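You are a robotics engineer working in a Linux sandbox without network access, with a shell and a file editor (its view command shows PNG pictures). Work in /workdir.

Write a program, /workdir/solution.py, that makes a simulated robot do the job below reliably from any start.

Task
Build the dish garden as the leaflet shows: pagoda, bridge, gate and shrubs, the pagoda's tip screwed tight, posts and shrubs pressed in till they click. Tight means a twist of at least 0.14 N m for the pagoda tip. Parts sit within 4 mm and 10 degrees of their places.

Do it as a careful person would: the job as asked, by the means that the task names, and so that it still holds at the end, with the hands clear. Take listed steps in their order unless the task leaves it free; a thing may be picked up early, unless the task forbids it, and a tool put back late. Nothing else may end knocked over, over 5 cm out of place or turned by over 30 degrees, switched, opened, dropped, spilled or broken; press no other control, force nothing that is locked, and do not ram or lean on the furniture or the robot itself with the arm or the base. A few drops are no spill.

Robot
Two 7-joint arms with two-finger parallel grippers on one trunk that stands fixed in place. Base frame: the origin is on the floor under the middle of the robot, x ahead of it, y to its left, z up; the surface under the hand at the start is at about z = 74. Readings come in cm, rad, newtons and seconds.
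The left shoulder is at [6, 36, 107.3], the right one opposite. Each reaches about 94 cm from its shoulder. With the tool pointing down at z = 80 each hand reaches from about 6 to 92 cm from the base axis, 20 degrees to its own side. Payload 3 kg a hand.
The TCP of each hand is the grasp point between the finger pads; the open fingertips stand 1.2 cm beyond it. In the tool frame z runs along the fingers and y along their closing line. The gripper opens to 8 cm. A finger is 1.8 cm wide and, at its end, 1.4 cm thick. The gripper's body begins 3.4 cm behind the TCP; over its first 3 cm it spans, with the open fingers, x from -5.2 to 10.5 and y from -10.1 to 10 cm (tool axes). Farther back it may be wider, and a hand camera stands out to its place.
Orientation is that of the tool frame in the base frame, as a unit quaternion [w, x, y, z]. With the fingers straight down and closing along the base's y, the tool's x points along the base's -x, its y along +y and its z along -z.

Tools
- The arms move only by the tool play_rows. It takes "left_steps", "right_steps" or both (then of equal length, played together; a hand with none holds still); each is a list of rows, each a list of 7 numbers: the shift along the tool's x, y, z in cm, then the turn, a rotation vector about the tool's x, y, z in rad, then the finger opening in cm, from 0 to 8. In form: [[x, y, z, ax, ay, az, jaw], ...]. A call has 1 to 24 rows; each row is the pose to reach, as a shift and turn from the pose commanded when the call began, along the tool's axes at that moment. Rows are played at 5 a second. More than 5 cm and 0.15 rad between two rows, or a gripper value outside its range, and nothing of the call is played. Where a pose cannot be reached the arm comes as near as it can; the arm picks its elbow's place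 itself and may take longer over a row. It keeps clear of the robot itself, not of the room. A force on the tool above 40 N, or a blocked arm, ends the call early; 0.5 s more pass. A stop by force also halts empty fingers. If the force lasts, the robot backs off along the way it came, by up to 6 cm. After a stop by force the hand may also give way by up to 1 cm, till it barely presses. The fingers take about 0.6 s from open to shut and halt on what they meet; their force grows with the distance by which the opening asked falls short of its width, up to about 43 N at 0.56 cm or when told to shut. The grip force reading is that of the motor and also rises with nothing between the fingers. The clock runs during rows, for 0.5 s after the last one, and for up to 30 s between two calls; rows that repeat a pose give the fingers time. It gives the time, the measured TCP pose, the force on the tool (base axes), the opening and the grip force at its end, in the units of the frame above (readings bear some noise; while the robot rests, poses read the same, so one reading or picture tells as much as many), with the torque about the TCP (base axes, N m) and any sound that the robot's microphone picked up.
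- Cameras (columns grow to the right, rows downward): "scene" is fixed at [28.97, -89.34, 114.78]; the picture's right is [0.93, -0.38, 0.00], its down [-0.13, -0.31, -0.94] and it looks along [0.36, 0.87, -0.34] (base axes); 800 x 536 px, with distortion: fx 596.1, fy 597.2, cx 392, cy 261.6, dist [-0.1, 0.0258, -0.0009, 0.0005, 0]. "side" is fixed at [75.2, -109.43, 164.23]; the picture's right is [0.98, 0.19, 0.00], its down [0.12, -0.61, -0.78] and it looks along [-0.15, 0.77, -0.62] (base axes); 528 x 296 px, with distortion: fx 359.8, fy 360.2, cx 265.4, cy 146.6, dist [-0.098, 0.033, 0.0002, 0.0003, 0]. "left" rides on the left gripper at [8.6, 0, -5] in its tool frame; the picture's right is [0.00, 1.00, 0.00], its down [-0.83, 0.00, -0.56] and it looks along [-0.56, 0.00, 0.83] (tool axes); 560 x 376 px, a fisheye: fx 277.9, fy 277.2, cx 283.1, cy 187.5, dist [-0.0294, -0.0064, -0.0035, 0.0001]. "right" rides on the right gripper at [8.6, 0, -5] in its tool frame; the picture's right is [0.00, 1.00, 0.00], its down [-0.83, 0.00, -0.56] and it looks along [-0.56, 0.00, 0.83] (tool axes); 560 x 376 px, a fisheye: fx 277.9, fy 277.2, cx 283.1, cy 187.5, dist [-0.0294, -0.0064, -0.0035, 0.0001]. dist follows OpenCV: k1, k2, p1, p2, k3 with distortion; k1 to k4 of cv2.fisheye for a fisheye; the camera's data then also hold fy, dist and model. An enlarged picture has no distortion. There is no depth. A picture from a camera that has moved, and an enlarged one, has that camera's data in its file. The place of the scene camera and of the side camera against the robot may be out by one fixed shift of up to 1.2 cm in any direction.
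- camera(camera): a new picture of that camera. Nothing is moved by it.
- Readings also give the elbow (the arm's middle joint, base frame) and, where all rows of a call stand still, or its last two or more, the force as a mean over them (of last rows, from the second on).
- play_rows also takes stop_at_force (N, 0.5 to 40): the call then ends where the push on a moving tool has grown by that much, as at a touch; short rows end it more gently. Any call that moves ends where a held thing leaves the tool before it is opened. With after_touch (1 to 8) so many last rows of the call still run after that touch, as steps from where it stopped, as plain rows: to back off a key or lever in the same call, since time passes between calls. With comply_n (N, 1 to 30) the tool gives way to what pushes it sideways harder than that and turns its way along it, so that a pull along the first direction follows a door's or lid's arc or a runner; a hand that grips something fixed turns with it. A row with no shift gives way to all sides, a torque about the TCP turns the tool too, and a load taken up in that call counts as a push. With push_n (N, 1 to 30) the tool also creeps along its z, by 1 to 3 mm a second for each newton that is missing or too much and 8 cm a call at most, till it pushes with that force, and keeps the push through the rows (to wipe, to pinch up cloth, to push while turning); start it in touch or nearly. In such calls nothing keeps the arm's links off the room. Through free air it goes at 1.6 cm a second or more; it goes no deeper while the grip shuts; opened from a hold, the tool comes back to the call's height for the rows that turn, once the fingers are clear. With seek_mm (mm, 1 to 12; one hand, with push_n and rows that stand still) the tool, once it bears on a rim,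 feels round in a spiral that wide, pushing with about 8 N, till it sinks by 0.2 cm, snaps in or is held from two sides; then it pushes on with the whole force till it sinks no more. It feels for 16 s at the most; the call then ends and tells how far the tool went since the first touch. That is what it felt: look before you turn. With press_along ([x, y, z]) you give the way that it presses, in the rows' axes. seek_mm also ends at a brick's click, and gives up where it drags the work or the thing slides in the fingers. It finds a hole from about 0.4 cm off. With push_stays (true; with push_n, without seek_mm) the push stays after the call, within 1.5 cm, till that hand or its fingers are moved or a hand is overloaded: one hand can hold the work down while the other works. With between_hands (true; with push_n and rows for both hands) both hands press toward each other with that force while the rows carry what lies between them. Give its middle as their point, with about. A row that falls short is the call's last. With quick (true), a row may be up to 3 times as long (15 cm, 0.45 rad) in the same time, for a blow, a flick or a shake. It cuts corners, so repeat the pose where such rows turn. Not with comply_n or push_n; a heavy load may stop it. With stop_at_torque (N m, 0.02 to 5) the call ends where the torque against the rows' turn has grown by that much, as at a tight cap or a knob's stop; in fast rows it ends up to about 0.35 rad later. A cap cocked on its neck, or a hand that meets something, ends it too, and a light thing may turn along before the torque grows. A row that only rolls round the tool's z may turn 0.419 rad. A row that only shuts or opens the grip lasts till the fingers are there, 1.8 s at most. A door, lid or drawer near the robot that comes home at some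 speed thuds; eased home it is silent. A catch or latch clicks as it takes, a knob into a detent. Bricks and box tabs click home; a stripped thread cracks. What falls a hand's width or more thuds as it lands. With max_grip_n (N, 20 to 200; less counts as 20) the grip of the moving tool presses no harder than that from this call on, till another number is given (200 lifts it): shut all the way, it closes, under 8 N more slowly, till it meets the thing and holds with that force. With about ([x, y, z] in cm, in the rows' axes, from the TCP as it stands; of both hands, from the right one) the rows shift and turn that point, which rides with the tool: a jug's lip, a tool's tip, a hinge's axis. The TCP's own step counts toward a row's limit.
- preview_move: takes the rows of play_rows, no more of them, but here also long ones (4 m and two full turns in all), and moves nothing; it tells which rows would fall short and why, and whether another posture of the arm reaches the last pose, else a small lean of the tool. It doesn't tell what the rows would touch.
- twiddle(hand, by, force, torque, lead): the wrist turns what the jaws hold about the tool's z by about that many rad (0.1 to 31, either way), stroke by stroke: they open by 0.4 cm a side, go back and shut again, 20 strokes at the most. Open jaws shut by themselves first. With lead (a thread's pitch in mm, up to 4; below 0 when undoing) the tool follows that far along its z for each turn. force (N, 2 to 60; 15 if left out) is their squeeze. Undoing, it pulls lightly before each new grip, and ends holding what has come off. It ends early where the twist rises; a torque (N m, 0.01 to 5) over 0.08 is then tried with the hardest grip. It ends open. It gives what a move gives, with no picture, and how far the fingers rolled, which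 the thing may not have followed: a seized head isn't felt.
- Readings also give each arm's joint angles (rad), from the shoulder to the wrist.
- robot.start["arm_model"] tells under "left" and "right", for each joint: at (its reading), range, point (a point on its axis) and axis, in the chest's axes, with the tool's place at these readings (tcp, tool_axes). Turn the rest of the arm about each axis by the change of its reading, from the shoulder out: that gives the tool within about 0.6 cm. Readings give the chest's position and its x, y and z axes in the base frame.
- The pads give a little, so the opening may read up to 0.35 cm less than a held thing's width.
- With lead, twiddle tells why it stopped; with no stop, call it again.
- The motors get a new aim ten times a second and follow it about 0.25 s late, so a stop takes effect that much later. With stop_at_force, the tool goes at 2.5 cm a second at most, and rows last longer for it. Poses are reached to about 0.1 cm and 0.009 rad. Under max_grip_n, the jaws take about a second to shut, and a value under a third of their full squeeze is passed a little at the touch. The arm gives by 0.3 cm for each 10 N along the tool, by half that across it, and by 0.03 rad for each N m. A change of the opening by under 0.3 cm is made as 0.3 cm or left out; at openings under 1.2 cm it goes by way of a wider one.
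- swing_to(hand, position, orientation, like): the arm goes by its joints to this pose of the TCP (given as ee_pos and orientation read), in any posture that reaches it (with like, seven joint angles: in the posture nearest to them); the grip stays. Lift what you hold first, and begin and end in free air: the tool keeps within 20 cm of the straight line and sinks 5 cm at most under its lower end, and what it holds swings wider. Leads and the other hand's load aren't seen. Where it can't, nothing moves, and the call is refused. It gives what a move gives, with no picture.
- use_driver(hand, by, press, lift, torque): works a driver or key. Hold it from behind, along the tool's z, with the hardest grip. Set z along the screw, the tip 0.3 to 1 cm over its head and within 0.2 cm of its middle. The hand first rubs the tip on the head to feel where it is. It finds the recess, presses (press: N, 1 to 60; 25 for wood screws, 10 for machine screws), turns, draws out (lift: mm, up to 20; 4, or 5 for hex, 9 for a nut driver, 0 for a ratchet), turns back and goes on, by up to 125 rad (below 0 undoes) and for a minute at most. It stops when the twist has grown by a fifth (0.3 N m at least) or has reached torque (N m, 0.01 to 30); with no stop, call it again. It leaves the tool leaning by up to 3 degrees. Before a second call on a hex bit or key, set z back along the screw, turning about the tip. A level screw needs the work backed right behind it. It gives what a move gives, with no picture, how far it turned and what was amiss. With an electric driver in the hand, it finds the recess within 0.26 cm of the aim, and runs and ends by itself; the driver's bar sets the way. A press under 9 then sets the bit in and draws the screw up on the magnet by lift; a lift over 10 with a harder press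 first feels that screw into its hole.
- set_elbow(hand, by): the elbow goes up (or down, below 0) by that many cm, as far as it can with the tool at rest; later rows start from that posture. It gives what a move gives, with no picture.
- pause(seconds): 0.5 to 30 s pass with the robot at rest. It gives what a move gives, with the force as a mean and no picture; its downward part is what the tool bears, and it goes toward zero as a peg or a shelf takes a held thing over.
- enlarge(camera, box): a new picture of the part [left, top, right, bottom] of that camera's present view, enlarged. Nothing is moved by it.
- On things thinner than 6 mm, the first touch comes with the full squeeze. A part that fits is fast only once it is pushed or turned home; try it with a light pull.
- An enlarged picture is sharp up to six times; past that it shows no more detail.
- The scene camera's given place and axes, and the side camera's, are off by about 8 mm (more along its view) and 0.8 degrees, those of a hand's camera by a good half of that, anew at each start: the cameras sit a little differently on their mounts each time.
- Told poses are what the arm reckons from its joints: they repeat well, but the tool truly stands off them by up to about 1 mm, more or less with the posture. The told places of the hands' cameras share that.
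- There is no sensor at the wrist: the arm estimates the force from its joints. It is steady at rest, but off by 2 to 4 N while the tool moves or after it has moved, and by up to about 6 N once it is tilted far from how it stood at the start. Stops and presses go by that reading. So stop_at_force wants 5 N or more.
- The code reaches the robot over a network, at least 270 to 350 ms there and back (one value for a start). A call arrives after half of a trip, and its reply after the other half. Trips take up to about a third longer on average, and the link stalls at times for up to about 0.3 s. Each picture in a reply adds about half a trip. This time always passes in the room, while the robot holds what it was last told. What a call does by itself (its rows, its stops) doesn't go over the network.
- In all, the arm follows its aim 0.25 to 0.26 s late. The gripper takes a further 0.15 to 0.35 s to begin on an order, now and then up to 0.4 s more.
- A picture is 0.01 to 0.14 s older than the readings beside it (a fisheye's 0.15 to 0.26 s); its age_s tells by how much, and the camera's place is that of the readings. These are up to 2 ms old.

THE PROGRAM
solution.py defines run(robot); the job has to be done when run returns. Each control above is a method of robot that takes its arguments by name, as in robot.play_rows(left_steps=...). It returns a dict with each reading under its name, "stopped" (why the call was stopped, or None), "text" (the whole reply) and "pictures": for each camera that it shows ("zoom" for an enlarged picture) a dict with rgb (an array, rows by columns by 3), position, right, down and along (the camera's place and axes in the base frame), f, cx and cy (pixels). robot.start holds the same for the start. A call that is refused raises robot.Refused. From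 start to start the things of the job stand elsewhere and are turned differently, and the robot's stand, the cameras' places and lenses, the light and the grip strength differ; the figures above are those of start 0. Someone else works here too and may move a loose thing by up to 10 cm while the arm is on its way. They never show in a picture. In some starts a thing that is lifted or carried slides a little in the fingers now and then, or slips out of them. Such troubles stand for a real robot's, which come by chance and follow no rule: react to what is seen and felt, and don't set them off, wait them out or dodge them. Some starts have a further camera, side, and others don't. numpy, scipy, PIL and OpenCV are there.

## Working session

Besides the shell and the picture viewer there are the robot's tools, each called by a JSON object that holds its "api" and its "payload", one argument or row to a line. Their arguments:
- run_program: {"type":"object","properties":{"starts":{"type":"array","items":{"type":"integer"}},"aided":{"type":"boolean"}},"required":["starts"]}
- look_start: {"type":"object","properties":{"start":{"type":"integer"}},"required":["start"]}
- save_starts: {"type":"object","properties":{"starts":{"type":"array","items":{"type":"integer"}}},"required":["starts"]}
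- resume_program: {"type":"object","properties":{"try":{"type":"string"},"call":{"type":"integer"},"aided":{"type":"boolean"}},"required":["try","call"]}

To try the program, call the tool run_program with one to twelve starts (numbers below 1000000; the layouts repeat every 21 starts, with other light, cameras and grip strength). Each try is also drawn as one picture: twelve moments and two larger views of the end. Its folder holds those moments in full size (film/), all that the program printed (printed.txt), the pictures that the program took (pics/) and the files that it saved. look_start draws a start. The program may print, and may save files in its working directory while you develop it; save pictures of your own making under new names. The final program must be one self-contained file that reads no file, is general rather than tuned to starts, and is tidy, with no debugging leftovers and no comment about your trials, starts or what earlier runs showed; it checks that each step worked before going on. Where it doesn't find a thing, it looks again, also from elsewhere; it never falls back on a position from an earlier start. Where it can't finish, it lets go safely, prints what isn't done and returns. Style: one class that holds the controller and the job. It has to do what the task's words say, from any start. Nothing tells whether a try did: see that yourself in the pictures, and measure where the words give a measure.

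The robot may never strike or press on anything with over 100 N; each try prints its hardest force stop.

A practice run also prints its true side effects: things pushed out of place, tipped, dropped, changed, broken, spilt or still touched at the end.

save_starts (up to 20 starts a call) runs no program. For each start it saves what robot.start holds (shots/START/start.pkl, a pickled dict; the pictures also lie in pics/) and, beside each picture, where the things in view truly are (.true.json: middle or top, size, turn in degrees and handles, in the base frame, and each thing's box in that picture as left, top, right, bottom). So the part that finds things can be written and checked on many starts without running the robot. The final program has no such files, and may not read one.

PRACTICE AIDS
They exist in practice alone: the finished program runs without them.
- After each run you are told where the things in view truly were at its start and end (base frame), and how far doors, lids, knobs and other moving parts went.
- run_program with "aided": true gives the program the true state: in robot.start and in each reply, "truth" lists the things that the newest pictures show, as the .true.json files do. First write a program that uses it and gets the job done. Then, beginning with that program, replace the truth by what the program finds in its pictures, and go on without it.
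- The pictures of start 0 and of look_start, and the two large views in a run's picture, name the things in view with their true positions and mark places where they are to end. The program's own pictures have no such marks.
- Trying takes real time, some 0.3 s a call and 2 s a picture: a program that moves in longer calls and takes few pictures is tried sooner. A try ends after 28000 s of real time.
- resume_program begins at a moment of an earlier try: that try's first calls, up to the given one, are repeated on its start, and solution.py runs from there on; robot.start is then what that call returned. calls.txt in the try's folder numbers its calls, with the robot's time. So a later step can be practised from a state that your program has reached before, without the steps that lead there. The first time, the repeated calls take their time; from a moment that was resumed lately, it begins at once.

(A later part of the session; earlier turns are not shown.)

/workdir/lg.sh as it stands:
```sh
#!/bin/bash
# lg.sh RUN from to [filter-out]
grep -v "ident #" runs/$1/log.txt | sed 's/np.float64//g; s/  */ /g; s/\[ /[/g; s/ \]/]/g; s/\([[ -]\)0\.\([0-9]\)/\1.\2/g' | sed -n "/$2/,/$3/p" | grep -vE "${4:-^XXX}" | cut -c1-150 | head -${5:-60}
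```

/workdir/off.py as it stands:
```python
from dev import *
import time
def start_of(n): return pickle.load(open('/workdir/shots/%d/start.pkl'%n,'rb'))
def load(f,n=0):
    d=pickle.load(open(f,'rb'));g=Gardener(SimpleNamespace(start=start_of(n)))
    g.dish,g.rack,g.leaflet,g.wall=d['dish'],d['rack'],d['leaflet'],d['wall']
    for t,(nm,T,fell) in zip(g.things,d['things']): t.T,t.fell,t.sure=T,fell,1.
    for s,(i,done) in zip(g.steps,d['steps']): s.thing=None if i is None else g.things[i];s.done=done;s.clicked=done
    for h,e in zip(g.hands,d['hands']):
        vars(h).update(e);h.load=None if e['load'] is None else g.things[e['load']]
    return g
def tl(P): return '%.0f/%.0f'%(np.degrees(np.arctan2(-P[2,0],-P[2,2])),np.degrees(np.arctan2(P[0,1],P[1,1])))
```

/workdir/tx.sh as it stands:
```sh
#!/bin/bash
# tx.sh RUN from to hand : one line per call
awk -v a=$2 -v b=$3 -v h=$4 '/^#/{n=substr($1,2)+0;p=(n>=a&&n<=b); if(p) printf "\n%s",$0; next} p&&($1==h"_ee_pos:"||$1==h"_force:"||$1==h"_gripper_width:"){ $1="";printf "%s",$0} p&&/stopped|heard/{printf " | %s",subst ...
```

```bash
cd /workdir && cat p6_finder.py
```

```text
# ---------------------------------------------------------------------------------- finding

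def rays(view, uv):
    """The directions in which pixels look."""
    flat_uv = (np.asarray(uv, float) - (view.cx, view.cy)) / (view.fx, view.fy)
    seen = np.linalg.norm(flat_uv, axis=-1, keepdims=True) + 1e-9
    slope = seen
    if view.lens == "fisheye":
        for _ in range(6):
            slope = np.minimum(seen / np.polyval([*view.dist[::-1], 1], slope ** 2), 1.3)
        slope = np.tan(slope)
    return unit(np.concatenate([flat_uv * slope / seen, np.ones_like(seen)], -1)) @ view.T[:3, :3].T


def on_level(view, uv, z):
    """Where the rays of pixels meet the level z."""
    direction, eye = rays(view, uv), view.T[:3, 3]
    return eye + direction * (z - eye[2]) / np.minimum(direction[..., 2:], -0.05)


def colour_masks(image, white):
    logs = np.log((image + 4) / (white + 4))
    red, blue, light = logs[..., 0] - logs[..., 1], logs[..., 2] - logs[..., 1], logs.mean(2)
    neutral = np.maximum(np.abs(red), np.abs(blue)) < 0.1
    shade = light - ndimage.maximum_filter(np.where(neutral, light, -1).clip(-0.35, 0.1), image.shape[0] // 4)
    crimson = (red > 0.8) & (blue > 0.01)
    return {"red": (red > 0.47) & ~crimson, "crimson": crimson,
            "leaf": (red < -0.25) & (blue < -0.72), "pond": (red < -0.45) & (blue > 0.15),
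            "lawn": (red < -0.17) & (blue < -0.25), "brass": (np.abs(red - 0.19) < 0.3) & (blue < -0.56),
            "wood": (np.abs(red - 0.3) < 0.17) & (np.abs(blue + 0.41) < 0.16),
            "dark": (np.abs(red - 0.14) < 0.21) & (np.abs(blue + 0.09) < 0.17)
            & (shade < np.where(np.minimum(red, -blue) > 0.07, -0.25, -0.42))}


def colour_map(view, shrink=1, level=TABLE + 0.5):
    """The view at a coarser pitch: a mask for each colour, and where nothing known hides the level."""
    image = cv2.resize(view.smooth, None, fx=1 / shrink, fy=1 / shrink, interpolation=cv2.INTER_AREA)
    pixels = (np.stack(np.meshgrid(*map(np.arange, image.shape[1::-1])), -1) + 0.5) * shrink - 0.5
    ground = on_level(view, pixels, level)
    covered = hidden(view.T[:3, 3], ground[::2, ::2].reshape(-1, 3), view.screens, -0.15)
    free = ~covered.reshape(ground[::2, ::2].shape[:2]).repeat(2, 0).repeat(2, 1)[:len(image), :image.shape[1]]
    return SimpleNamespace(masks=colour_masks(image, view.white), free=free, shrink=shrink, pixels=pixels, ground=ground)


def blobs(view, colour, smallest, largest, within):
    """The middle pixels of the patches of a colour whose area on the table (cm²) is in the given range."""
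    chart = view.chart
    mask = chart.masks[colour] & chart.free & within
    area = np.abs(np.cross(*np.gradient(chart.ground, axis=(0, 1)))[..., 2])
    labels, count = ndimage.label(ndimage.binary_closing(mask) | mask)
    sizes = ndimage.sum(area, labels, np.arange(count) + 1)
    return [np.average(chart.pixels[labels == k + 1], 0, area[labels == k + 1])
            for k in np.argsort(-sizes) if smallest < sizes[k] < largest]


def match(view, paint, middle, guesses, radius):
    """Slide each guessed pose over the picture by up to radius (cm) till its colours fit best.

    Returns (score, pose) for each, best first. A score of 1 says that every patch is filled with its
    colour and that the colour ends at the patch's border.
    """
    size = max(np.ptp(np.concatenate([points for _, points in paint]), axis=0))
    scale = view.fx / np.linalg.norm(carry(guesses[0], middle) - view.T[:3, 3])
    chart = colour_map(view, max(1.0, scale * max(size / 60, 0.1)), carry(guesses[0], middle)[2])
    scale /= chart.shrink
    band, slide = 2 * int(max(0.35, size / 20) * scale) + 1, int(radius * scale)
    margin = int((size + 2) * scale) + slide
    colours = {colour for colour, _ in paint if colour in chart.masks}
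    maps = {c: np.pad(np.where(chart.free, chart.masks[c], 0.3).astype(np.float32), margin, constant_values=0.3)
            for c in colours}
    results = []
    for T in guesses:
        pieces = sorted(((c, carry(T, points)) for c, points in paint),
                        key=lambda piece: -np.linalg.norm(piece[1].mean(0) - view.T[:3, 3]) if len(paint) > 2 else 0)
        outlines = [(project(view, points) + 0.5) / chart.shrink - 0.5 + margin for _, points in pieces]
        low = np.floor(np.concatenate(outlines).min(0)).astype(int) - band
        high = np.ceil(np.concatenate(outlines).max(0)).astype(int) + band
        if (low < slide).any() or (high + slide > np.array(chart.free.shape[::-1]) + 2 * margin).any():
            continue
        canvas = np.zeros((high - low)[::-1], np.uint8)
        for (colour, _), points in zip(pieces, outlines):
            cv2.fillConvexPoly(canvas, cv2.convexHull(np.round((points - low) * 16).astype(np.int32)),
                               1 + sorted(colours).index(colour) if colour in colours else 99, shift=4)
        scores, total = np.zeros((2 * slide + 1,) * 2, np.float32), 1e-6
        for index, colour in enumerate(sorted(colours)):
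            inside = canvas == index + 1
            around = cv2.dilate(inside.astype(np.uint8), np.ones((band, band), np.uint8)).astype(bool) & ~inside
            if inside.any():
                stencil = (inside / inside.sum() - around / around.sum()).astype(np.float32)
                window = maps[colour][low[1] - slide:high[1] + slide, low[0] - slide:high[0] + slide]
                scores += np.sqrt(inside.sum()) * cv2.matchTemplate(window, stencil, cv2.TM_CCORR)
                total += np.sqrt(inside.sum())
        _, score, _, best = cv2.minMaxLoc(scores)
        point = carry(T, middle)
        found = on_level(view, project(view, point)[0] + (np.array(best) - slide) * chart.shrink, point[2])
        results.append((score / total, moved(T, found - point)))
    return sorted(results, key=lambda result: -result[0])


def likeness(view, kind, T):
    """How well the colours in the view agree with a part at T, from 0 to 1."""
    return max([0.0] + [score for score, _ in match(view, kind.paint, kind.shape.middle, [T], 0)])


def filled(view, kind, T):
    """The share of a part's visible body at T that has the part's colour."""
    points, masks = carry(T, kind.core), colour_masks(view.smooth, view.white)
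    mask = masks["red"] | masks["crimson"] if kind.colour in ("red", "crimson") else masks[kind.colour]
    points = points[in_sight(view, points)]
    return sample(mask.astype(np.float32), project(view, points)).mean() if len(points) > 10 else 0.0


def poses_at(view, uv, kind, rest, floor):
    """The poses in which a part could lie on the floor in the given way, its middle seen at the pixel uv."""
    R = resting(kind, rest)
    span = 360 // kind.turns if abs(rest[2, 2]) > 0.95 else 360
    x, y, _ = on_level(view, uv, floor + centre(kind, R)[2])
    return [flat(x, y, floor, yaw) @ R for yaw in np.arange(0, span, 15 if kind.radius < 3.5 else 9)]


def refine(view, kind, T, trust=0.0):
    """Measure a resting part that lies near T: (merit, pose). With trust, its colours count for less."""
    middle = centre(kind, T)
    turned = [pose(middle) @ turn(Z, a) @ pose(-middle) @ T for a in range(-18, 19, 6)]
    best = (0.0, T)
    for radius in (0, 0.5, 1.3) if trust else (0, 1.3):
        for guess in search(view, kind.shape, turned, radius, 2) if radius else [T]:
            found, share = fit([view], kind.shape, guess, (0.5, 0.5, 0.02, 0.3, 0.3, 8), 0.3)
            edges = np.clip(0.2 + 2.4 * evidence([view], kind.shape, found), 0, 1)
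            colours = min(1.0, trust + 1.25 * likeness(view, kind, found))
            best = max(best, (share * edges * colours, found), key=lambda b: b[0])
        if best[0] > 0.85:
            break
    return best


def fit_leaning(view, kind, T):
    """Fit a part that leans on something: it may turn every way, but its lowest point keeps its level."""
    level = lowest(kind, T)
    for reach in (0.8, 0.3):
        T = fit([view], kind.shape, T, (0.6, 0.6, 0.6, 12, 12, 12), reach)[0]
        sight = centre(kind, T) - view.T[:3, 3]
        T = moved(T, sight * (level - lowest(kind, T)) / sight[2])
    return T


def edge_on(view, kind, T):
    """Whether the view shows a thin part only by its edge, which does not tell which way up it is."""
    return np.ptp(kind.hull[:, 1]) < 1 and abs(unit(centre(kind, T) - view.T[:3, 3]) @ T[:3, 1]) < 0.25


def identify(view, uv, kind, floors, rests, trust=0.0):
    """The best reading of the view as a part of this kind near the pixel uv, in one of the rests: (merit, pose).

    floors(point, doubt) gives the levels on which something within doubt of a point may lie.
    A shrub's crown alone makes a doubtful find.
    """
    best = (0.0, None)
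    for floor, rest in itertools.product(floors(on_level(view, uv, TABLE + 2), 2.5), rests):
        ranked = match(view, kind.paint, kind.shape.middle, poses_at(view, uv, kind, rest, floor), 1 + kind.radius / 3)
        tried, leaning = [], any(rest is lean for lean in kind.leans)
        if ranked and kind.leafy and floor in floors(centre(kind, ranked[0][1]), 0.0):
            best = max(best, (0.48 * filled(view, kind, ranked[0][1]), ranked[0][1]), key=lambda b: b[0])
        for score, T in ranked:
            if score < max(0.35, ranked[0][0] - 0.12, best[0] - 0.25) or len(tried) == 2:
                break
            if all(twist(nearest_alike(kind, T, other), other) > 25 for other in tried):
                tried.append(T)
                merit, T = refine(view, kind, fit_leaning(view, kind, T) if leaning else T, trust)
                merit -= 0.04 * (rest is not rests[0]) + 0.08 * leaning + 0.3 * edge_on(view, kind, T)
                if floor in floors(centre(kind, T), 0.0):
                    best = max(best, (merit, T), key=lambda b: b[0])
    return best


def screens_in(view, boxes):
    """The solids of those boxes that may show in the view."""
    field = np.degrees(np.arctan(np.hypot(*view.rgb.shape[:2]) / 2 / view.fx)) if view.lens == "pinhole" else 90
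    solids = []
    for B, half, margin in boxes:
        toward, size = B[:3, 3] - view.T[:3, 3], np.linalg.norm(half + margin)
        if angle(toward, view.T[:3, 2]) < field + np.degrees(np.arcsin(min(1, size / np.linalg.norm(toward)))):
            solids.append(box_solid(B, half, margin))
    return solids


def table_colour(view):
    points = np.array([(x, y, TABLE) for x in range(40, 58, 2) for y in range(-44, 45, 3)])
    return np.median(sample(view.smooth, project(view, points[in_sight(view, points)])), 0)


def on_table(points, wall):
    return (np.abs(points[..., 0] - 65) < 41) & (points[..., 1] > -64) & (points[..., 1] < wall)


def find_board(views, kind, colour, level, wall):
    """The pose of the dish or the rack in wide views, or None."""
    best = (0.35, None)
    for view in views:
        for uv in blobs(view, colour, 150, 1200, on_table(view.chart.ground, wall)):
            x, y, _ = on_level(view, uv, TABLE + level)
            guesses = [flat(x, y, TABLE, yaw) for yaw in range(0, 360, 6)]
            for score, T in match(view, kind.paint, Z * level, guesses, 5)[:1]:
                T, share = fit([view], kind.shape, T, (1, 1, 0.05, 0.1, 0.1, 4), 0.8)
                best = max(best, (score * share, T), key=lambda b: b[0])
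    return best[1]


def sight_dish(view, T):
    """The dish's pose as one view shows it, and the share of its edges that were found.

    The lawn's border is fitted first, since the double edge of the rim can mislead.
    """
    masks = colour_masks(view.smooth, view.white)
    green = cv2.GaussianBlur(200 * (masks["lawn"] | masks["pond"]).astype(np.float32), (0, 0), 1.5)
    green = altered(view, smooth=green[..., None])
    T = (match(view, DISH.paint, Z * LAWN, [T], 4) + [(0, T)])[0][1]
    guesses = [fit([green], LAWN_BORDER, T, (1, 1, 1, 0.6, 0.6, 1.5), 0.8)[0], T]
    return max((fit([view], DISH.shape, guess, (0.5,) * 6, reach) for guess in guesses for reach in (0.2, 0.5)),
               key=lambda found: found[1])


def find_leaflet(views, dish):
    """The pose of the leaflet, which stands behind the dish, or None."""
    guesses = [flat(dish[0, 3] + x, dish[1, 3] + y, TABLE, yaw)
               for x in (12, 17, 22, 27) for y in range(-12, 13, 6) for yaw in range(-99, -80, 3)]
    fits = [fit(views, LEAFLET.shape, T, (2, 2, 0.05, 0.1, 0.1, 4), 1.2)
            for view in views for T in search(view, LEAFLET.shape, guesses, 3, 2)]
    return max(fits + [(None, 0.6)], key=lambda found: found[1])[0]


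def find_wall(views):
    """Where the bare table ends on the left."""
    ys = np.arange(45, 76, 0.5)
    grid = np.array([[(x, y, TABLE) for x in range(40, 96, 2)] for y in ys])
    wood = seen = 0
    for view in views:
        visible = in_sight(view, grid.reshape(-1, 3), 12).reshape(grid.shape[:2])
        colour = np.log((sample(view.smooth, project(view, grid.reshape(-1, 3))) + 4) / (view.white + 4))
        wood = wood + (visible & (colour[:, 0] - colour[:, 2] > 0.3).reshape(visible.shape)).sum(1)
        seen = seen + visible.sum(1)
    return ys[np.argmax(np.append(wood[:-1] > 0.6 * seen[:-1], True))]
```

```bash
cd /workdir && grep -E "^==|Trying|DROP|drop" runs/052_start162/log.txt | sed 's/np.float64//g; s/  */ /g' | cut -c1-140 | tail -32; cat x_log.py | head -120
```

```text
== #73 t124 plinth plan 2.67 right w3.6 -42/91 seat -42/94 5.5s
== #87 t168 plinth plan 2.52 right w3.6 -42/-0 seat -42/94 5.4s
== #110 t222 large roof plan 1.56 right w5.8 -42/-27 seat -42/94 0.3s
Trying again: the large roof is no longer where it was.
== #117 t241 large roof plan 1.38 right w5.8 -42/-28 seat -42/94 0.2s
== #140 t296 large storey plan 1.42 right w3.1 -42/-32 seat -42/94 0.1s
== #164 t357 medium roof plan 1.57 right w4.7 -42/91 seat -42/94 0.1s
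 DROP #172 medium roof [ 76.96 -24.31 81.47]
Trying again: the medium roof slipped out of the fingers.
== #184 t401 medium roof plan 3.54 right w4.7 37/-86 seat 37/-86 3.4s
== #206 t456 small storey plan 0.85 right w2.3 -28/21 seat -28/-86 0.7s
== #229 t510 small roof plan 0.34 right w3.6 15/-59 seat 15/-176 0.2s
 DROP #237 small roof [ 71.75 -28.73 84.71]
Trying again: the small roof slipped out of the fingers.
== #243 t542 small roof plan 0.34 right w3.6 -15/-67 seat -15/4 0.3s
== #265 t593 tip plan 1.27 right w2.1 -0/91 seat -90/-116 0.5s
== #300 t761 deck plan 0.16 left w5.0 -15/12 seat -15/94 0.4s
Trying again: the deck slipped out of the fingers.
== #314 t795 deck plan 0.16 left w5.0 -15/9 seat -15/94 0.4s
== #334 t839 railing plan 0.36 left w0.5 -28/90 seat -28/-86 0.4s
== #334 t839 railing plan 0.61 left w0.5 15/90 seat 15/94 0.4s
 DROP #344 railing [73.6 10.53 81.94]
Trying again: the railing slipped out of the fingers.
== #360 t975 railing plan 23.83 left w0.0 -0/100 drag 0/100 [52.24 12.44 78.28] 7.1s
== #360 t975 railing plan 0.61 left w0.5 15/90 seat 15/94 0.2s
== #379 t1047 railing plan 23.83 left w0.0 -0/100 drag 0/100 [52.24 12.44 78.28] 25.7s
Trying again: the railing did not follow the fingers.
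Trying again: the railing can't be found.
Trying again: the railing can't be found.
Trying again: the railing can't be found.
Trying again: the railing can't be found.
Trying again: the railing can't be found.
import sys,pickle,time,traceback,copy,os
np.set_printoptions(suppress=True,precision=2,linewidth=220)
_fit,_identify,_refine,_calibrate=fit,identify,refine,calibrate
G=None
_txt=open('text.txt','w');_out=print;_log=open('log.txt','w')
def print(*a):
    _out(*a,file=_log);_log.flush()
    if str(a[0]).startswith(('Trying','Not done','The dish','END','Trace')): _out(*a)
def rv(T): return np.degrees(rotvec_of(T))
def slim(v):
    d={k:x for k,x in vars(v).items() if k not in('rgb','smooth','chart')};d['png']=cv2.imencode('.png',v.rgb)[1];return d
def keep(tag,views,**meta):
    pickle.dump(dict(views=[slim(v) for v in views],**meta),open('k%04d_%s.pk'%(G.n,tag.replace(' ','_')),'wb'))
def kname(kind): return next((n for n,k in KINDS.items() if k is kind),'?')
def identify(view,uv,kind,floors,fallen,trust=0.):
    m,T=_identify(view,uv,kind,floors,fallen,trust)
    if trust: print('    reident',kname(kind),'%.2f'%m,*(() if T is None else (centre(kind,T),'tilt %.0f'%angle(T[:3,2],Z))));return m,T
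    if m>.45: print('    ident #%d'%G.n,kname(kind),'%.2f'%m,centre(kind,T),'tilt %.0f'%angle(T[:3,2],Z))
    if getattr(G,'idn',0)!=G.n or m>G.idm: G.idn,G.idm=G.n,m;keep('id',[view],T=T,kind=kname(kind),uv=uv,merit=m)
    return m,T
def refine(view,kind,T,trust=0.):
    if sys._getframe(1).f_code.co_name=='identify': return _refine(view,kind,T,trust)
    m,P=_refine(view,kind,T,trust);print('    confirm #%d'%G.n,kname(kind),'%.2f'%m,'d',centre(kind,P)-centre(kind,T),'%.1f'%twist(P,T));keep('conf',[view],T=P,T0=T,kind=kname(kind));return m,P
def calibrate(views,S,shape,T):
    D,E=_calibrate(views,S,shape,T);s=np.mean(np.concatenate([find_edges(v,shape,D,.04).found for v in views]));print('calib',len(views),'share %.2f'%s,D[:3,3],'%.2f'%yaw_of(D),[np.r_[e[:3,3],rv(e)] for e in E]);keep('cal',views,T=D,kind='dish');return D,E
class Logged(Gardener):
    def __init__(self,robot):
        global G;G=self;self.n=0;self.truth={};self.all=[];self.t0=time.time();super().__init__(robot)
    def call(self,control,**a):
        self.n+=1;r=super().call(control,**a)
        _txt.write('#%d %s %s\n%s\n'%(self.n,control,{k:v for k,v in a.items() if 'steps' not in k},r['text']));_txt.flush()
        for t in r.get('truth',[]):
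            c=np.array(t['centre']);L=self.truth.setdefault(t['name'],[])
            if any(h.load and h.load.name.split()[-1]==t['name'].split()[-1] and np.linalg.norm(centre(h.load.kind,h.load.T)-c)<3 for h in self.hands): continue
            if not any(np.linalg.norm(c-o)<.19 for o in L):
                if self.n>25: print('    TRUTH #%d'%self.n,t['name'],c,t['yaw'],t['tilt'])
                L.append(c)
        if control not in('camera','enlarge'):
            h=a.get('hand') or ('left' if 'left_steps' in a else 'right')
            if (r['stopped'] and 'changed by as much' not in r['stopped']) or r.get('heard') or control!='play_rows':
                print('      #%d'%self.n,h[0],np.array(r[h+'_ee_pos']),'F',np.array(r[h+'_force']),'w',r[h+'_gripper_width'],'|',(r['stopped'] or '').split('): ')[-1].replace('the force on the tool changed by as much as was','stop')[:48].split(' asked')[0],'|',r.get('heard') or '',*[l for l in r['text'].split('\n') if 'went since' in l or 'rolled' in l])
        return r
    def view_of(self,camera,picture,skip):
        v=super().view_of(camera,picture,skip);v.n=self.n;return v
    def play(self,hand,poses,jaw=None,**o):
        ok=super().play(hand,poses,jaw,**o)
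        if not ok and not self.reply['stopped'] and 'seek_mm' not in o: print('      LAG #%d'%self.n,hand.name,hand.T[:3,3],'%.2f %.1f'%(gap(hand.T,poses[-1]),twist(hand.T,poses[-1])),hand.joints)
        return ok
    def unwind(self,hand): print('    UNWIND',hand.name,hand.T[:3,3],hand.joints);super().unwind(hand)
    def turn_ahead(self,hand,t): print('    TURN AHEAD',hand.name,hand.T[:3,3],hand.joints);super().turn_ahead(hand,t)
    def survey(self):
        super().survey();f=lambda T:None if T is None else np.r_[T[:2,3],yaw_of(T)]
        print('survey t',self.reply['t'],'dish',f(self.dish),'rack',f(self.rack),'leaflet',f(self.leaflet),'wall',self.wall)
    def find_parts(self):
        super().find_parts();print('  find_parts #%d'%self.n,[(t.name,t.T is not None and round(t.sure,2)) for t in self.doubtful()]);self.dump('parts')
    def dump(self,tag):
        pickle.dump(dict(last=[t.last for t in self.things],dish=self.dish,rack=self.rack,leaflet=self.leaflet,wall=self.wall,things=[(t.name,t.T,t.fell) for t in self.things],steps=[(next((i for i,t in enumerate(self.things) if t is s.thing),None),s.done) for s in self.steps],
            hands=[dict(T=h.T,joints=h.joints,eye=h.eye,white=h.white,jaw=h.jaw,width=h.width,arm=h.arm,mount=h.mount,firm=h.firm,load=next((i for i,t in enumerate(self.things) if t is h.load),None),grasp=getattr(h,'grasp',None),caught=getattr(h,'caught',None),pictured=getattr(h,'pictured',None)) for h in self.hands]),open('s%04d_%s.pk'%(self.n,tag),'wb'))
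    fails=0;laststep=None
    def advance(self,step):
        self.dump('adv')
        if step is not self.laststep: self.laststep=step;self.fails=0;self.advs=0
        self.advs+=1
        if self.fails>=6 or self.advs>22: raise RuntimeError('debug abort at '+step.name)
        try: super().advance(step)
        except Setback: self.fails+=1;raise
    def plan(self,thing,step):
        t0=time.time();p=super().plan(thing,step);held=any(h.load for h in self.hands)
        tl=lambda P:'%.0f/%.0f'%(np.degrees(np.arctan2(-P[2,0],-P[2,2])),np.degrees(np.arctan2(P[0,1],P[1,1])))
        print('  ' if held else '== #%d t%.0f '%(self.n,self.reply['t'])+step.name,'plan %.2f'%p.cost,*((p.hand.name,'w%.1f'%p.grip.width,tl(thing.T@p.grip.approach),p.then,tl(p.T),p.T[:3,3] if p.then!='seat' else '','' if p.grip.firm else 'ROUGH') if np.isfinite(p.cost) else ()),'%.1fs'%(time.time()-t0));return p
    def close_views(self,hand,step,thing,T):
        global best_fit
        out=[];bf=best_fit
        def spy(views,shape,B,*a):
            D=bf(views,shape,B,*a);out.append('%s %.2f %s'%(views[0].name[0],evidence(views,shape,D),(D@inv(B[0])@T-T)[:3,3]));return D
        best_fit=spy
        try: V=super().close_views(hand,step,thing,T)
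        finally:
            best_fit=bf;print('    reg',' | '.join(out),'ang %.0f'%angle(*[T[:3,3]-(h.T@h.mount)[:3,3] for h in self.hands]))
        self.V=V;self.B=self.base(step)[2];return V
    def measure_held(self,hand,views):
        T0=hand.load.T;g0=hand.grasp;s=super().measure_held(hand,views);k=hand.load.kind;R=hand.T[:3,:3]
        print('    held #%d'%self.n,s,*['%s %.2f'%(v.name[0],evidence([v],k.shape,hand.load.T)) for v in views],'w',hand.width,'d(tool)',(hand.load.T-T0)[:3,3]@R,rv(hand.grasp@inv(g0)));keep('held',views,T=hand.load.T,T0=T0,kind=hand.load.name,tool=hand.T,B=self.B if views is getattr(self,'V',0) else None);return s
    def lower(self,hand,P,entry):
        n=self.n;h=super().lower(hand,P,entry);print('    lower left %.2f'%h,(hand.T-P)[:2,3],'calls',self.n-n,'F',np.array(self.reply[hand.name+'_force']));return h
    def seek(self,hand,P,*a):
        h=super().seek(hand,P,*a);print('    seek left %.2f'%h,(hand.T-P)[:2,3]);return h
    def press(self,hand):
        T=hand.T;n=self.n;ok=super().press(hand);print('    press',ok,'calls',self.n-n,(hand.T-T)[:3,3]);return ok
    def inspect(self,hand,step,thing):
        global best_fit
        bf=best_fit;got=[]
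        def spy(*a): got.append(bf(*a));return got[-1]
        best_fit=spy
        try: R=super().inspect(hand,step,thing)
        finally: best_fit=bf
        T,goal,k=got[-1],self.goal(step),thing.kind
        print('    check #%d'%self.n,R is not None,'ev %.2f'%evidence(self.V,k.shape,T),'fill',*['%.2f'%filled(v,k,T) for v in self.V],centre(k,T)-centre(k,goal),'%.1f'%twist(T,nearest_alike(k,goal,T)));keep('check',self.V,T=T,T0=goal,kind=thing.name,B=self.B);return R
    def withdraw(self,hand):
        n=self.n;super().withdraw(hand);print('    withdraw',hand.name,self.n-n)
    def lose(self,thing,why,fell=False):
        print('    LOSE #%d'%self.n,thing.name,centre(thing.kind,thing.T));super().lose(thing,why,fell)
def run(robot):
    g=globals().get('Dropper',Logged)(robot)
    try: g.build()
    except RuntimeError as e: print('Trace',e)
    except Exception: print(traceback.format_exc()[-700:].join(['Trace ','']))
    print('END t',g.reply['t'],'calls',g.n,'real %.0f'%(time.time()-g.t0))
```

```bash
cd /workdir && ./lg.sh 052_start162 "DROP #344" "XXXX" "" 50; cat x_drop.py; cat zk.py
```

```text
 DROP #344 railing [73.6 10.53 81.94]
 TRUTH #345 bridge railing [75.3 10.8 75.5] -3.0 47
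 LOSE #346 railing [73.61 10.54 81.89]
Trying again: the railing slipped out of the fingers.
 confirm #348 railing .11 d [-1.28 -.37 0.] 2.4
 confirm #348 railing .11 d [-1.12 -.02 -0.] .2
 reident railing .00
 find_parts #360 [('railing', (0.5))]
== #360 t975 railing plan 23.83 left w0.0 -0/100 drag 0/100 [52.24 12.44 78.28] 7.1s
== #360 t975 railing plan .61 left w0.5 15/90 seat 15/94 .2s
 confirm #363 railing .98 d [-.04 -.06 0.] .1
 TRUTH #367 bridge railing [74.4 28. 81.9] -90.0 0
 held #368 True l .67 w .49 d(tool) [.27 -.1 -.13] [.08 1.72 -.02]
 plan .07 left w0.5 15/90 seat 17/94 .0s
 TRUTH #369 bridge railing [70.8 -4.6 83.2] -95.0 2
 reg l .43 [.01 .02 -.02] | r .53 [.01 .01 .01] ang 84
 held #371 True l .69 r .38 w .49 d(tool) [-.2 -0. .08] [.01 -1.21 -.12]
 lower left .04 [.02 .01] calls 2 F [-.3 -2.5 1.4]
 TRUTH #376 bridge railing [70.8 -4.4 80.2] -95.0 0
 reg l .40 [.02 -.03 .07] | r .55 [.01 .02 .02] ang 76
 check #379 True ev .37 fill 1.00 1.00 [-.06 -.04 .03] 1.4
== #379 t1047 railing plan 23.83 left w0.0 -0/100 drag 0/100 [52.24 12.44 78.28] 25.7s
 withdraw right 1
 TRUTH #383 bridge railing [70.6 10. 76.] -4.0 0
 TRUTH #383 gate lintel [50.1 23. 74.7] -163.0 0
 TRUTH #383 gate post [56.9 27.7 79.2] 79.0 0
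 TRUTH #383 gate post [54.1 21.8 79.3] 81.0 25
 TRUTH #383 red shrub [51.9 31.4 75.9] 79.0 90
 TRUTH #384 gate post [55.8 22. 79.3] 91.0 3
 LAG #384 left [52.15 12.44 81.45] .27 1.1 [.55 .38 -.07 2.33 .07 .43 -1.32]
 confirm #385 railing .11 d [1.38 1. -0.] 11.9
 confirm #385 railing .12 d [1.45 .95 0.] 3.7
 reident railing .00
 LOSE #385 railing [52.3 12.45 75.6]
Trying again: the railing did not follow the fingers.
 TRUTH #386 gate post [55.8 21.8 79.2] 91.0 0
 confirm #387 railing .03 d [-1.31 -1.19 0.] 11.4
 confirm #387 railing .03 d [-1.33 -1.35 -0.] 12.0
 reident railing .00
 confirm #388 railing .07 d [-.96 -.97 0.] 10.8
 confirm #388 railing .07 d [-.52 .34 -0.] 15.1
 reident railing .00
 #418 l [68. 37.96 106.05] F [-.3 -1. 1.4] w .0 | | 
 withdraw right 1
 TURN AHEAD left [67.98 37.94 106.05] [.37 .25 -.44 1.8 .11 1.11 -.11]
 #428 l [44.02 35.99 103.98] F [.6 -.6 1.7] w .0 | | 
 withdraw right 1
 TURN AHEAD left [44.02 35.97 103.98] [.45 -.28 -.42 2.39 -.1 1.36 .1]
 #430 l [44.02 35.98 103.98] F [1.2 -.3 2.2] w .0 | | 
 UNWIND left [44.02 35.98 103.98] [.45 -.28 -.42 2.39 -.1 1.36 .1]
class Dropper(Logged):
    """Drops each listed part once, somewhere on its way to the seat."""
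    todo=None
    def seat(self,hand,step,P):
        if self.todo is None:
            self.rng=np.random.default_rng(int(abs(self.robot.start['left_ee_pos'][0])*1000)+SEED)
            self.todo=[s for s in self.steps if self.rng.random()<CHANCE.get(s.name,.3)]
        if any(s is step for s in self.todo):
            self.todo=[s for s in self.todo if s is not step]
            above=moved(P,Z*(step.entry+1.5));path=self.way(hand,above,line(above,P))
            if path:
                self.play(hand,path[:int(len(path)*self.rng.uniform(0,.97)**1.5)])
                print('  DROP #%d'%self.n,step.name,centre(hand.load.kind,hand.load.T));hand.jaw=min(8,hand.width+1.5)
                self.set_jaw(hand,hand.jaw);self.set_jaw(hand,0.0);self.play(hand,[hand.T]*8)
        super().seat(hand,step,P)
SEED=2;CHANCE={'railing':.6,'post':.4,'lintel':.7,'deck':.6}
# zk.py RUN cols size radius n[:viewindex] ... : cropped overlays (part, and base if a state dump is there)
from off import *
run,cols,size,rad=sys.argv[1],int(sys.argv[2]),int(sys.argv[3]),float(sys.argv[4]);ims=[];lab=[]
for a in sys.argv[5:]:
    r=run
    if '@' in a: r,a=a.split('@')
    n,*i=a.split(':');n=int(n);k=lk(kf(r,n))
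    st=[f for f in sorted(glob.glob('runs/%s*/s*.pk'%r)) if int(f.split('/s')[-1][:4])<=n]
    for v in ([k.views[int(i[0])]] if i else k.views):
        items=[(k.K.shape,k.T)]
        p=centre(k.K,k.T)-Z*(rad/4);c=project(v,p)[0];s=size/2/(v.fx*rad/np.linalg.norm(p-v.T[:3,3]))
        g=np.clip(120/np.median(v.rgb),1,2.2);im=overlay(v,items,s,g)
        B=getattr(k,'B',None)
        if B is not None:
            K=KINDS['deck'] if k.kind=='railing' else DISH;v.screens=[place_solid(k.T,q) for q in k.K.shape.solids]
            for q in outline(v,K.shape,B).uv: q=(q+.5)*s-.5;cv2.circle(im,(int(q[0]*16),int(q[1]*16)),14,(255,255,0),-1,cv2.LINE_AA,4)
        im=np.pad(im,((size,size),(size,size),(0,0)));u,w=(c*s+size).astype(int);h=size//2
        ims.append(im[w-h:w+h,u-h:u+h]);lab.append('%d %s'%(n,v.name))
mont(ims,'v/a.png',cols,1,lab)
```

```bash
cd /workdir && cat p5_kinds.py
```

```text
# ------------------------------------------------------------------------------------ parts

def make_kind(shapes, colours, boxes, turns, holds=(), rests=(), leans=(), rough=(), step=0.1, squeeze=25):
    """What is known of a kind of part.

    colours: one for each solid; turns: its symmetry about z;
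    rests: the turns in which it can lie, the first being the one in which it is laid down;
    leans: turns, roughly, in which it may lean on something after a fall;
    holds: where the jaws can take it, each as a closing axis, a width and a point.
    """
    corners = [np.unique([end for edge in edges for end in edge[:2]], axis=0)
               for edges, solids in [*shapes, *rough] if solids]
    shape, hull = model(shapes, step, rough), np.concatenate(corners)
    paint = list(zip(itertools.cycle(colours.split()), corners))
    colour = max((np.ptp(points, axis=0).prod(), c) for c, points in paint if c != "stone" or not holds)[1]
    cloud = np.random.default_rng(0).uniform(hull.min(0), hull.max(0), (4000, 3))
    core = cloud[np.any([(cloud @ s[:, :3].T < s[:, 3] - 0.08).all(1) for s in shape.solids], 0)]
    return SimpleNamespace(shape=shape, hull=hull, core=core, paint=paint, colour=colour, boxes=boxes, turns=turns,
                           round=turns > 4, long=turns == 2, holds=holds, rests=rests, leans=leans, squeeze=squeeze,
                           proof=0.6 if turns > 4 else 0.72, radius=shape.radius, leafy=bool(rough))


UPRIGHT, ON_SIDE, ON_FLANK, UPSIDE_DOWN = np.eye(4), turn(Y, 90), turn(X, 90), turn(Y, 180)
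ROLLED = [turn(X, a) for a in (20, 45, 70, 110, 135, 160)]
PROPPED = [turn(Y, 20) @ rest for rest in (UPRIGHT, ON_FLANK, UPSIDE_DOWN)]


def storey_kind(width, height):
    return make_kind(storey_shapes(width, 0, height), "red", [box(width, width, 0, height)], 4,
                     [(Y, width, Z * 1.3), (Y, width, Z * 0.5), (Z, height, Z * height / 2)],
                     [UPRIGHT, ON_SIDE, UPSIDE_DOWN], ROLLED)


def roof_kind(width, ridge, height):
    return make_kind(roof_shapes(width, ridge, height), "dark", [box(width, width, 0, 0.9), box(ridge, ridge, 0, height)],
                     4, [(Y, width, Z * 1.0), (Z, height, Z * height / 2)], [UPRIGHT, ON_SIDE, UPSIDE_DOWN], ROLLED)


def shrub_kind(colour):
    holds = [(Y, 4.5, Z * 3.1), (Y, 1.2, Z * 0.2), *((turn(X, a)[:3, 1], 4.5, Z * 3.1) for a in (30, -30))]
    return make_kind(shrub_shapes(), "brass dark " + colour,
                     [box(0, 0, 3.1, 3.1, margin=1.9), box(0, 0, -0.7, 1.5, margin=0.5)], 24, holds,
                     [ON_SIDE, turn(Y, 101), turn(Y, 112), UPSIDE_DOWN], [turn(Y, 130), turn(Y, 150)], crown_shapes())


KINDS = {
    "plinth": make_kind(plinth_shapes(), "stone red", [box(4.8, 4.8, 0, 1.4), box(3.6, 3.6, 1.4, 3.4)], 4,
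                        [(Y, 3.6, Z * 3.5), (Y, 4.8, Z * 0.7), (Z, 3.4, Z * 1.7)],
                        [UPRIGHT, turn(Y, 106.7), ON_SIDE, UPSIDE_DOWN], ROLLED),
    "large roof": roof_kind(5.8, 3.6, 2.1),
    "large storey": storey_kind(3.1, 1.8),
    "medium roof": roof_kind(4.7, 2.8, 1.9),
    "small storey": storey_kind(2.3, 1.6),
    "small roof": roof_kind(3.6, 2.0, 1.7),
    "tip": make_kind(tip_shapes(), "brass", [box(2.0, 2.0, 0, 1.3), box(1.2, 1.2, 1.3, 3.6)], 12,
                     [(Y, 2.1, Z * 1.3), (Y, 2.1, Z * 1.6)], [ON_SIDE, UPRIGHT, turn(Y, 104)]),
    "deck": make_kind(deck_shapes(), "wood", [box(10, 5, 0, 1.5), box(6, 5, 0, 2.4)], 2,
                      [(Y, 5.0, (x, 0, 1.6)) for x in (0, 2, -2)] + [(Z, 2.3, (x, 0, 1.2)) for x in (1.5, -1.5)],
                      [UPRIGHT, ON_FLANK, UPSIDE_DOWN], ROLLED + PROPPED),
    "railing": make_kind(railing_shapes(), "red", [box(8.1, 0.5, 1.6, 4.0), box(4.6, 0.5, 0, 1.6)], 2,
                         [(Y, 0.5, (x, 0, 3.2)) for x in (0, 1.8, -1.8)] + [(Z, 4.1, (x, 0, 2.0)) for x in (1.2, -1.2)],
                         [UPRIGHT, ON_FLANK, UPSIDE_DOWN], ROLLED + PROPPED),
    "red shrub": shrub_kind("crimson"),
    "green shrub": shrub_kind("leaf"),
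    "post": make_kind(post_shapes(), "brass dark red brass", [box(1.5, 1.5, 0, 6.63), box(0.6, 0.6, -1.2, 7.73)], 24,
                      [(Y, 1.5, Z * 4.9), (Y, 1.5, Z * 5.8), (Y, 1.5, Z * 1.6)], [ON_SIDE],
                      [turn(Y, a) for a in (0, 30, 50, 72, 108, 130)], squeeze=200),
    "lintel": make_kind(lintel_shapes(), "dark", [box(10.4, 2.0, 0, 1.4)], 2,
                        [(axis, width, (x, 0, 0.7)) for axis, width in ((Y, 2.0), (Z, 1.4)) for x in (0, 2.2, -2.2)],
                        [UPRIGHT, ON_FLANK], PROPPED),
}
RACK_PLACES = ([("railing", shift(x, -0.65, 2.0)) for x in (5.5, -5.5)]
               + [("post", shift(x, -7.65, 1.95)) for x in (2, -4)])
DISH = make_kind(dish_shapes(), "stone",
                 [box(30, 20, 0, LAWN), box(0.74, 0.74, LAWN, 15.34, *ROD), box(0.5, 0.5, 15, ROD_TOP, *ROD),
                  *(box(0.6, 20, 0, 3.56, x) for x in (-14.6, 14.6)), *(box(30, 0.6, 0, 3.56, y=y) for y in (-9.6, 9.6)),
                  *(box(1.9, 6.15, LAWN, LAWN + 0.65, BRIDGE[0] + x, BRIDGE[1]) for x in (-4.65, 4.65))], 1, step=0.2)
DISH.paint = [("lawn", oblong(28.6, 18.6, LAWN)), ("pond", oblong(4.0, 11.0, LAWN + 0.01, -1.0, -3.7))]
LAWN_BORDER = model([drawn(oblong(28.5, 18.5, LAWN + 0.15))], 0.4)
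RACK = make_kind(rack_shapes(), "wood", [box(21.05, 20.4, 0, 1.95), *(box(4.6, 1.3, 0, 3.0, x, -0.65) for x in (5.5, -5.5))],
                 1, step=0.4)
RACK.paint += [(colour, carry(T, points)) for name, T in RACK_PLACES for colour, points in KINDS[name].paint
               if colour == "red"]
LEAFLET = make_kind(leaflet_shapes(), "stone", boxes_at(LEAFLET_FACE, [box(42.2, 30.2, -0.3, 0, y=15.1, margin=0.2)])
                    + [box(42.2, 10, 0, 12, y=13), box(300, 10, 0, 80, y=24)], 1, step=0.8)
TILTS = (0, 15, -15, 28, -28, 37, -42, -48, -53)


def leaflet_steps():
    """Each step: the part, its seat in the dish's frame, and from how far above it is threaded on."""
    stack = (("plinth", 3.3), ("large roof", 6.7), ("large storey", 8.8), ("medium roof", 10.6),
             ("small storey", 12.5), ("small roof", 14.1), ("tip", 16.0))
    steps = [(name, shift(*ROD, z), ROD_TOP - z) for name, z in stack]
    steps.append(("deck", shift(*BRIDGE, LAWN), 0.65))
    steps += [("railing", shift(BRIDGE[0], BRIDGE[1] + y, LAWN + 0.9), 1.5) for y in (1.7, -1.7)]
    steps += [(name, shift(*spot, LAWN - 0.05), 1.2)
              for name, spot in zip(("red shrub", "green shrub", "green shrub"), SHRUB_SOCKETS)]
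    steps += [("post", shift(*spot, LAWN - 0.05), 1.2) for spot in POST_SOCKETS]
    steps.append(("lintel", flat(*np.mean(POST_SOCKETS, 0), LAWN + 6.58, 90), 1.1))
    return [SimpleNamespace(name=name, seat=seat, entry=entry, thing=None, hand=None, done=False, tries=0, misses=0,
                            tried_seat=False, clicks=name.endswith(("shrub", "post")), clicked=False)
            for name, seat, entry in steps]


def likely_rests(kind, fallen):
    return [*kind.rests, *kind.leans] if fallen else kind.rests[:1 + kind.round]


def alike(kind, T):
    """The poses that look the same as T."""
    return [T @ turn(Z, a) for a in range(0, 360, 360 // kind.turns)]


def nearest_alike(kind, T, near):
    """The pose that looks the same as T and is turned most like near."""
    if kind.round:
        return pose(T[:3, 3]) @ swing(near[:3, 2], T[:3, 2]) @ pose(-near[:3, 3]) @ near
    return min(alike(kind, T), key=lambda A: twist(A, near))


def flipped(kind, poses):
    """The poses upside down, if the part is one that can be mistaken that way."""
    over = pose(kind.shape.middle) @ turn(X, 180) @ pose(-kind.shape.middle)
    return [T @ over for T in poses if kind.long and kind.rests[-1] is UPSIDE_DOWN]


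def unrolled(kind, T):
    """For a round part that is not upright, the like pose whose y axis is level."""
    if not kind.round or abs(T[2, 2]) > 0.95:
        return T
    return flat(*T[:3, 3], np.degrees(np.arctan2(T[1, 2], T[0, 2]))) @ turn(Y, angle(Z, T[:3, 2]))


def lowest(kind, T):
    return carry(T, kind.hull)[:, 2].min()


def centre(kind, T):
    return carry(T, kind.shape.middle)


def resting(kind, rest):
    """The part as it lies in the given way, with its middle over the origin."""
    return pose(-np.r_[centre(kind, rest)[:2], lowest(kind, rest)]) @ rest


def fingertip_drop(P, width):
    """How far the open fingertips reach below the TCP."""
    return 0.9 * np.abs(P[..., 2, 0]) + (width / 2 + 2.1) * np.abs(P[..., 2, 1]) - 1.2 * np.minimum(P[..., 2, 2], 0)


def pressing(point, spin, tilt):
    """The tool pose in which the shut fingertips rest on a level face at the point."""
    P = tool_at(point, spin, tilt)
    return moved(P, np.r_[-1.2 * P[:2, 2], fingertip_drop(P, 0.0)])


def make_grip(pose, width, cost=0.0, firm=True, approach=None):
    """The tool's pose in a part's frame before and after the jaws shut. Only a firm grip serves to seat the part."""
    return SimpleNamespace(approach=pose if approach is None else approach, pose=pose, width=width, cost=cost, firm=firm)


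def between_pads(kind, P):
    x, _, z = carry(inv(P), kind.core).T
    return ((np.abs(x) < 0.8) & (np.abs(z) < 1.1)).sum() > 5


def grips_across(kind, T, floor, closing, width, point, cost):
    """Grips that close along one line on a part at T, from both sides and with every tilt."""
    grips = []
    for side, tilt in itertools.product((-1, 1), TILTS):
        P = pose(point)
        across = unit(np.cross(side * closing, -Z))
        P[:3, :3] = np.c_[across, side * closing, np.cross(across, side * closing)] @ turn(Y, -tilt)[:3, :3]
        P[2, 3] = max(P[2, 3], floor + 0.1 + fingertip_drop(P, width))
        grips.append(make_grip(inv(T) @ P, width, cost + 0.005 * abs(tilt)))
    poses = [grip.pose for grip in grips]
    fingers = clearance(poses, finger_boxes(width + 0.5), kind.boxes, 0.2)
    return [g for g, a, b in zip(grips, fingers, clearance(poses, body_boxes(), kind.boxes, 0.3))
            if a > 0 and b > 0.1 and between_pads(kind, g.pose)]


def firm_grips(kind, T, floor):
    """The ways in which the jaws can take a part at T by its holds."""
    upright = abs(T[2, 2]) > 0.95
    spins = [turn(Z, a) for a in range(0, 180, 360 // kind.turns)] if upright or not kind.round else [UPRIGHT]
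    grips = []
    for (index, (axis, width, point)), spin in itertools.product(enumerate(kind.holds), spins):
        closing = (T @ spin)[:3, :3] @ axis
        if abs(closing[2]) < 0.45 and (axis[2] < 1 or spin is spins[0]):
            grips += grips_across(kind, T, floor, closing, width, carry(T @ spin, point), 0.15 * min(index, 2))
    for grip in grips:
        crown_hides_peg = kind.leafy and grip.pose[2, :3] @ (0.86, 0, -0.5) > 0.7
        grip.cost += 3 * crown_hides_peg
    return grips


def leaning_grips(grips):
    """The grips with the tool leaning across a long part, which tips over to it: they reach a little farther."""
    return [make_grip(g.pose, g.width, g.cost + 3, approach=turn(X, a) @ g.pose) for g in grips for a in (7, -7)]


def chance_poses(kind, T, chance, count=100000):
    """Tool poses of every slant whose fingers, or just their tips, are round a part at T."""
    slants = np.c_[chance.uniform(-np.pi, np.pi, count), chance.triangular(-0.5, 0, 0.5, count),
                   chance.uniform(-0.8, 1.05, count)]
    poses = np.tile(np.eye(4), (count, 1, 1))
    poses[:, :3, :3] = Rotation.from_euler("ZXY", slants).as_matrix() @ DOWN[:3, :3]
    spots = kind.core.mean(0) + (chance.choice(kind.core, count) - kind.core.mean(0)) * chance.random((count, 1))
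    poses[:, :3, 3] = carry(T, spots) - poses[:, :3, 2] * chance.random((count, 1))
    return poses


def rough_grips(kind, T, arm, poses):
    """Those of the tool poses that can pinch a part at T, as grips; they serve to move it to a better place."""
    poses[:, 2, 3] = np.maximum(poses[:, 2, 3], lowest(kind, T) + 0.1 + fingertip_drop(poses, 5.0))
    grips = []
    for P in inv(T) @ poses[within_reach(arm, poses)][:4000]:
        x, y, z = points = carry(inv(P), kind.core).T
        padded, swept = y[(np.abs(x) < 0.75) & (np.abs(z) < 0.9)], y[(np.abs(x) < 1.3) & (z < 1.6)]
        if len(padded) > 20 and z.min() > -3.2 and np.abs(swept).max() < 3.3:
            wedge, width = np.ptp(swept) - np.ptp(padded), np.ceil(4 * np.abs(swept).max() + 0.8) / 2
            cost = 3 + width / 3 + 4 * wedge + 4 * abs(T[2] @ P[:, 1]) + np.linalg.norm(points.mean(1))
            if wedge < 0.45:
                grips.append(make_grip(P @ shift(y=(padded.min() + padded.max()) / 2), width, cost, False, P))
    return grips


def set_down_poses(kind, grip):
    """The tool poses that lay a held part down at the origin, and whether it will then lie as it should.

    It may lean a little and tip into place.
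    """
    poses = []
    for R in alike(kind, resting(kind, kind.rests[0])):
        P = R @ grip.pose
        tilt = np.degrees(np.arctan2(-P[2, 0], -P[2, 2]))
        if abs(P[2, 1]) < (0.14 if grip.firm else 0.5) and -78 < tilt < 62 and all(angle(P[:3, 2], other[:3, 2]) > 8 for other in poses):
            poses.append(P @ turn(Y, np.clip(tilt - np.clip(tilt, -45, 32), -25, 25)))
    return [moved(P, -Z * min(lowest(kind, P @ inv(grip.pose)), P[2, 3] - fingertip_drop(P, grip.width) - 0.1))
            for P in poses[:2] or [tool_at((0, 0, 0), 0, tilt) for tilt in (0, -30)]], bool(poses)


def meeting_poses(give, take, spots):
    """Poses of a part in mid-air in which its grips give and take come from the left and the right."""
    T = swing(give[:3, 2] - take[:3, 2], -Y) @ pose(-(give + take)[:3, 3] / 2)
    return [flat(*spot, yaw) @ turn(Y, roll) @ T for spot in spots for yaw in (0, 25, -25) for roll in range(0, 360, 24)]
```

```bash
cd /workdir && ./tx.sh 052_start162 380 385 left; grep "survey t" runs/052_start162/log.txt; ls runs/052_start162 | grep -v "^[ks]0" ; ls runs/052_start162 | grep -E "^k03[4-9]"; ls runs/052_start162/pics | tail -5; grep "ident #3[4-6]" runs/052_start162/log.txt
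```

```text
#380  {} [70.93, -2.72, 85.41] [0.7, -1.5, 1.1] 2.49
#381  {} [75.19, 10.88, 82.21] [1.1, -2.1, 0.9] 0.0
#382  {'saf': 7} [75.19, 10.81, 78.42] [0.3, -2.7, 3.5] 0.0
#383  {'push_n': 7, 'press_along': [0.001777626698393763, 0.004103138340947892, 0.9999900020995591]} [52.31, 12.42, 77.67] [2.5, -2.0, 6.4] 0.0
#384  {} [52.15, 12.44, 81.45] [0.6, -1.4, 2.2] 0.0
#385 enlarge {'camera': 'left', 'box': [175, 100, 403, 328]}

survey t 59.2 dish [ 72.49  -5.42 -94.03] rack [ 75.12  22.33 -89.92] leaflet [ 85.34 -11.05 -89.74] wall 54.5
survey t 1430.5 dish [ 72.48  -5.45 -94.06] rack [ 75.12  22.33 -89.92] leaflet [ 85.23 -11.12 -89.43] wall 54.5
survey t 1759.3 dish [ 72.49  -5.45 -94.05] rack [ 75.12  22.33 -89.92] leaflet [ 85.32 -11.01 -89.74] wall 54.5
survey t 2189.9 dish [ 72.49  -5.46 -94.  ] rack [ 75.12  22.33 -89.92] leaflet [ 85.27 -10.99 -89.74] wall 54.5
survey t 2604.6 dish [ 72.49  -5.45 -94.01] rack [ 75.12  22.33 -89.92] leaflet [ 85.27 -11.15 -89.66] wall 54.5
calls.txt
film
film.png
log.txt
pics
printed.txt
solution.py
text.txt
k0342_held.pk
k0348_conf.pk
k0351_id.pk
k0354_id.pk
k0357_id.pk
k0360_id.pk
k0363_conf.pk
k0368_held.pk
k0371_held.pk
k0379_check.pk
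k0385_conf.pk
k0387_conf.pk
k0388_conf.pk
k0391_id.pk
k0392_id.pk
k0395_id.pk
k0396_id.pk
k0399_id.pk
902_left.png
903_zoom.json
903_zoom.png
905_right.json
905_right.png
    ident #34 red shrub 0.89 [59.23 30.6  75.89] tilt 90
    ident #36 deck 1.00 [50.01 10.51 75.2 ] tilt 0
    ident #360 railing 0.50 [75.18 10.84 75.6 ] tilt 48
```

```bash
cd /workdir && python3 zk.py 052_start162 4 330 8 351 354 357 360 && cp v/a.png v/b.png
```

```text
(no output)
```

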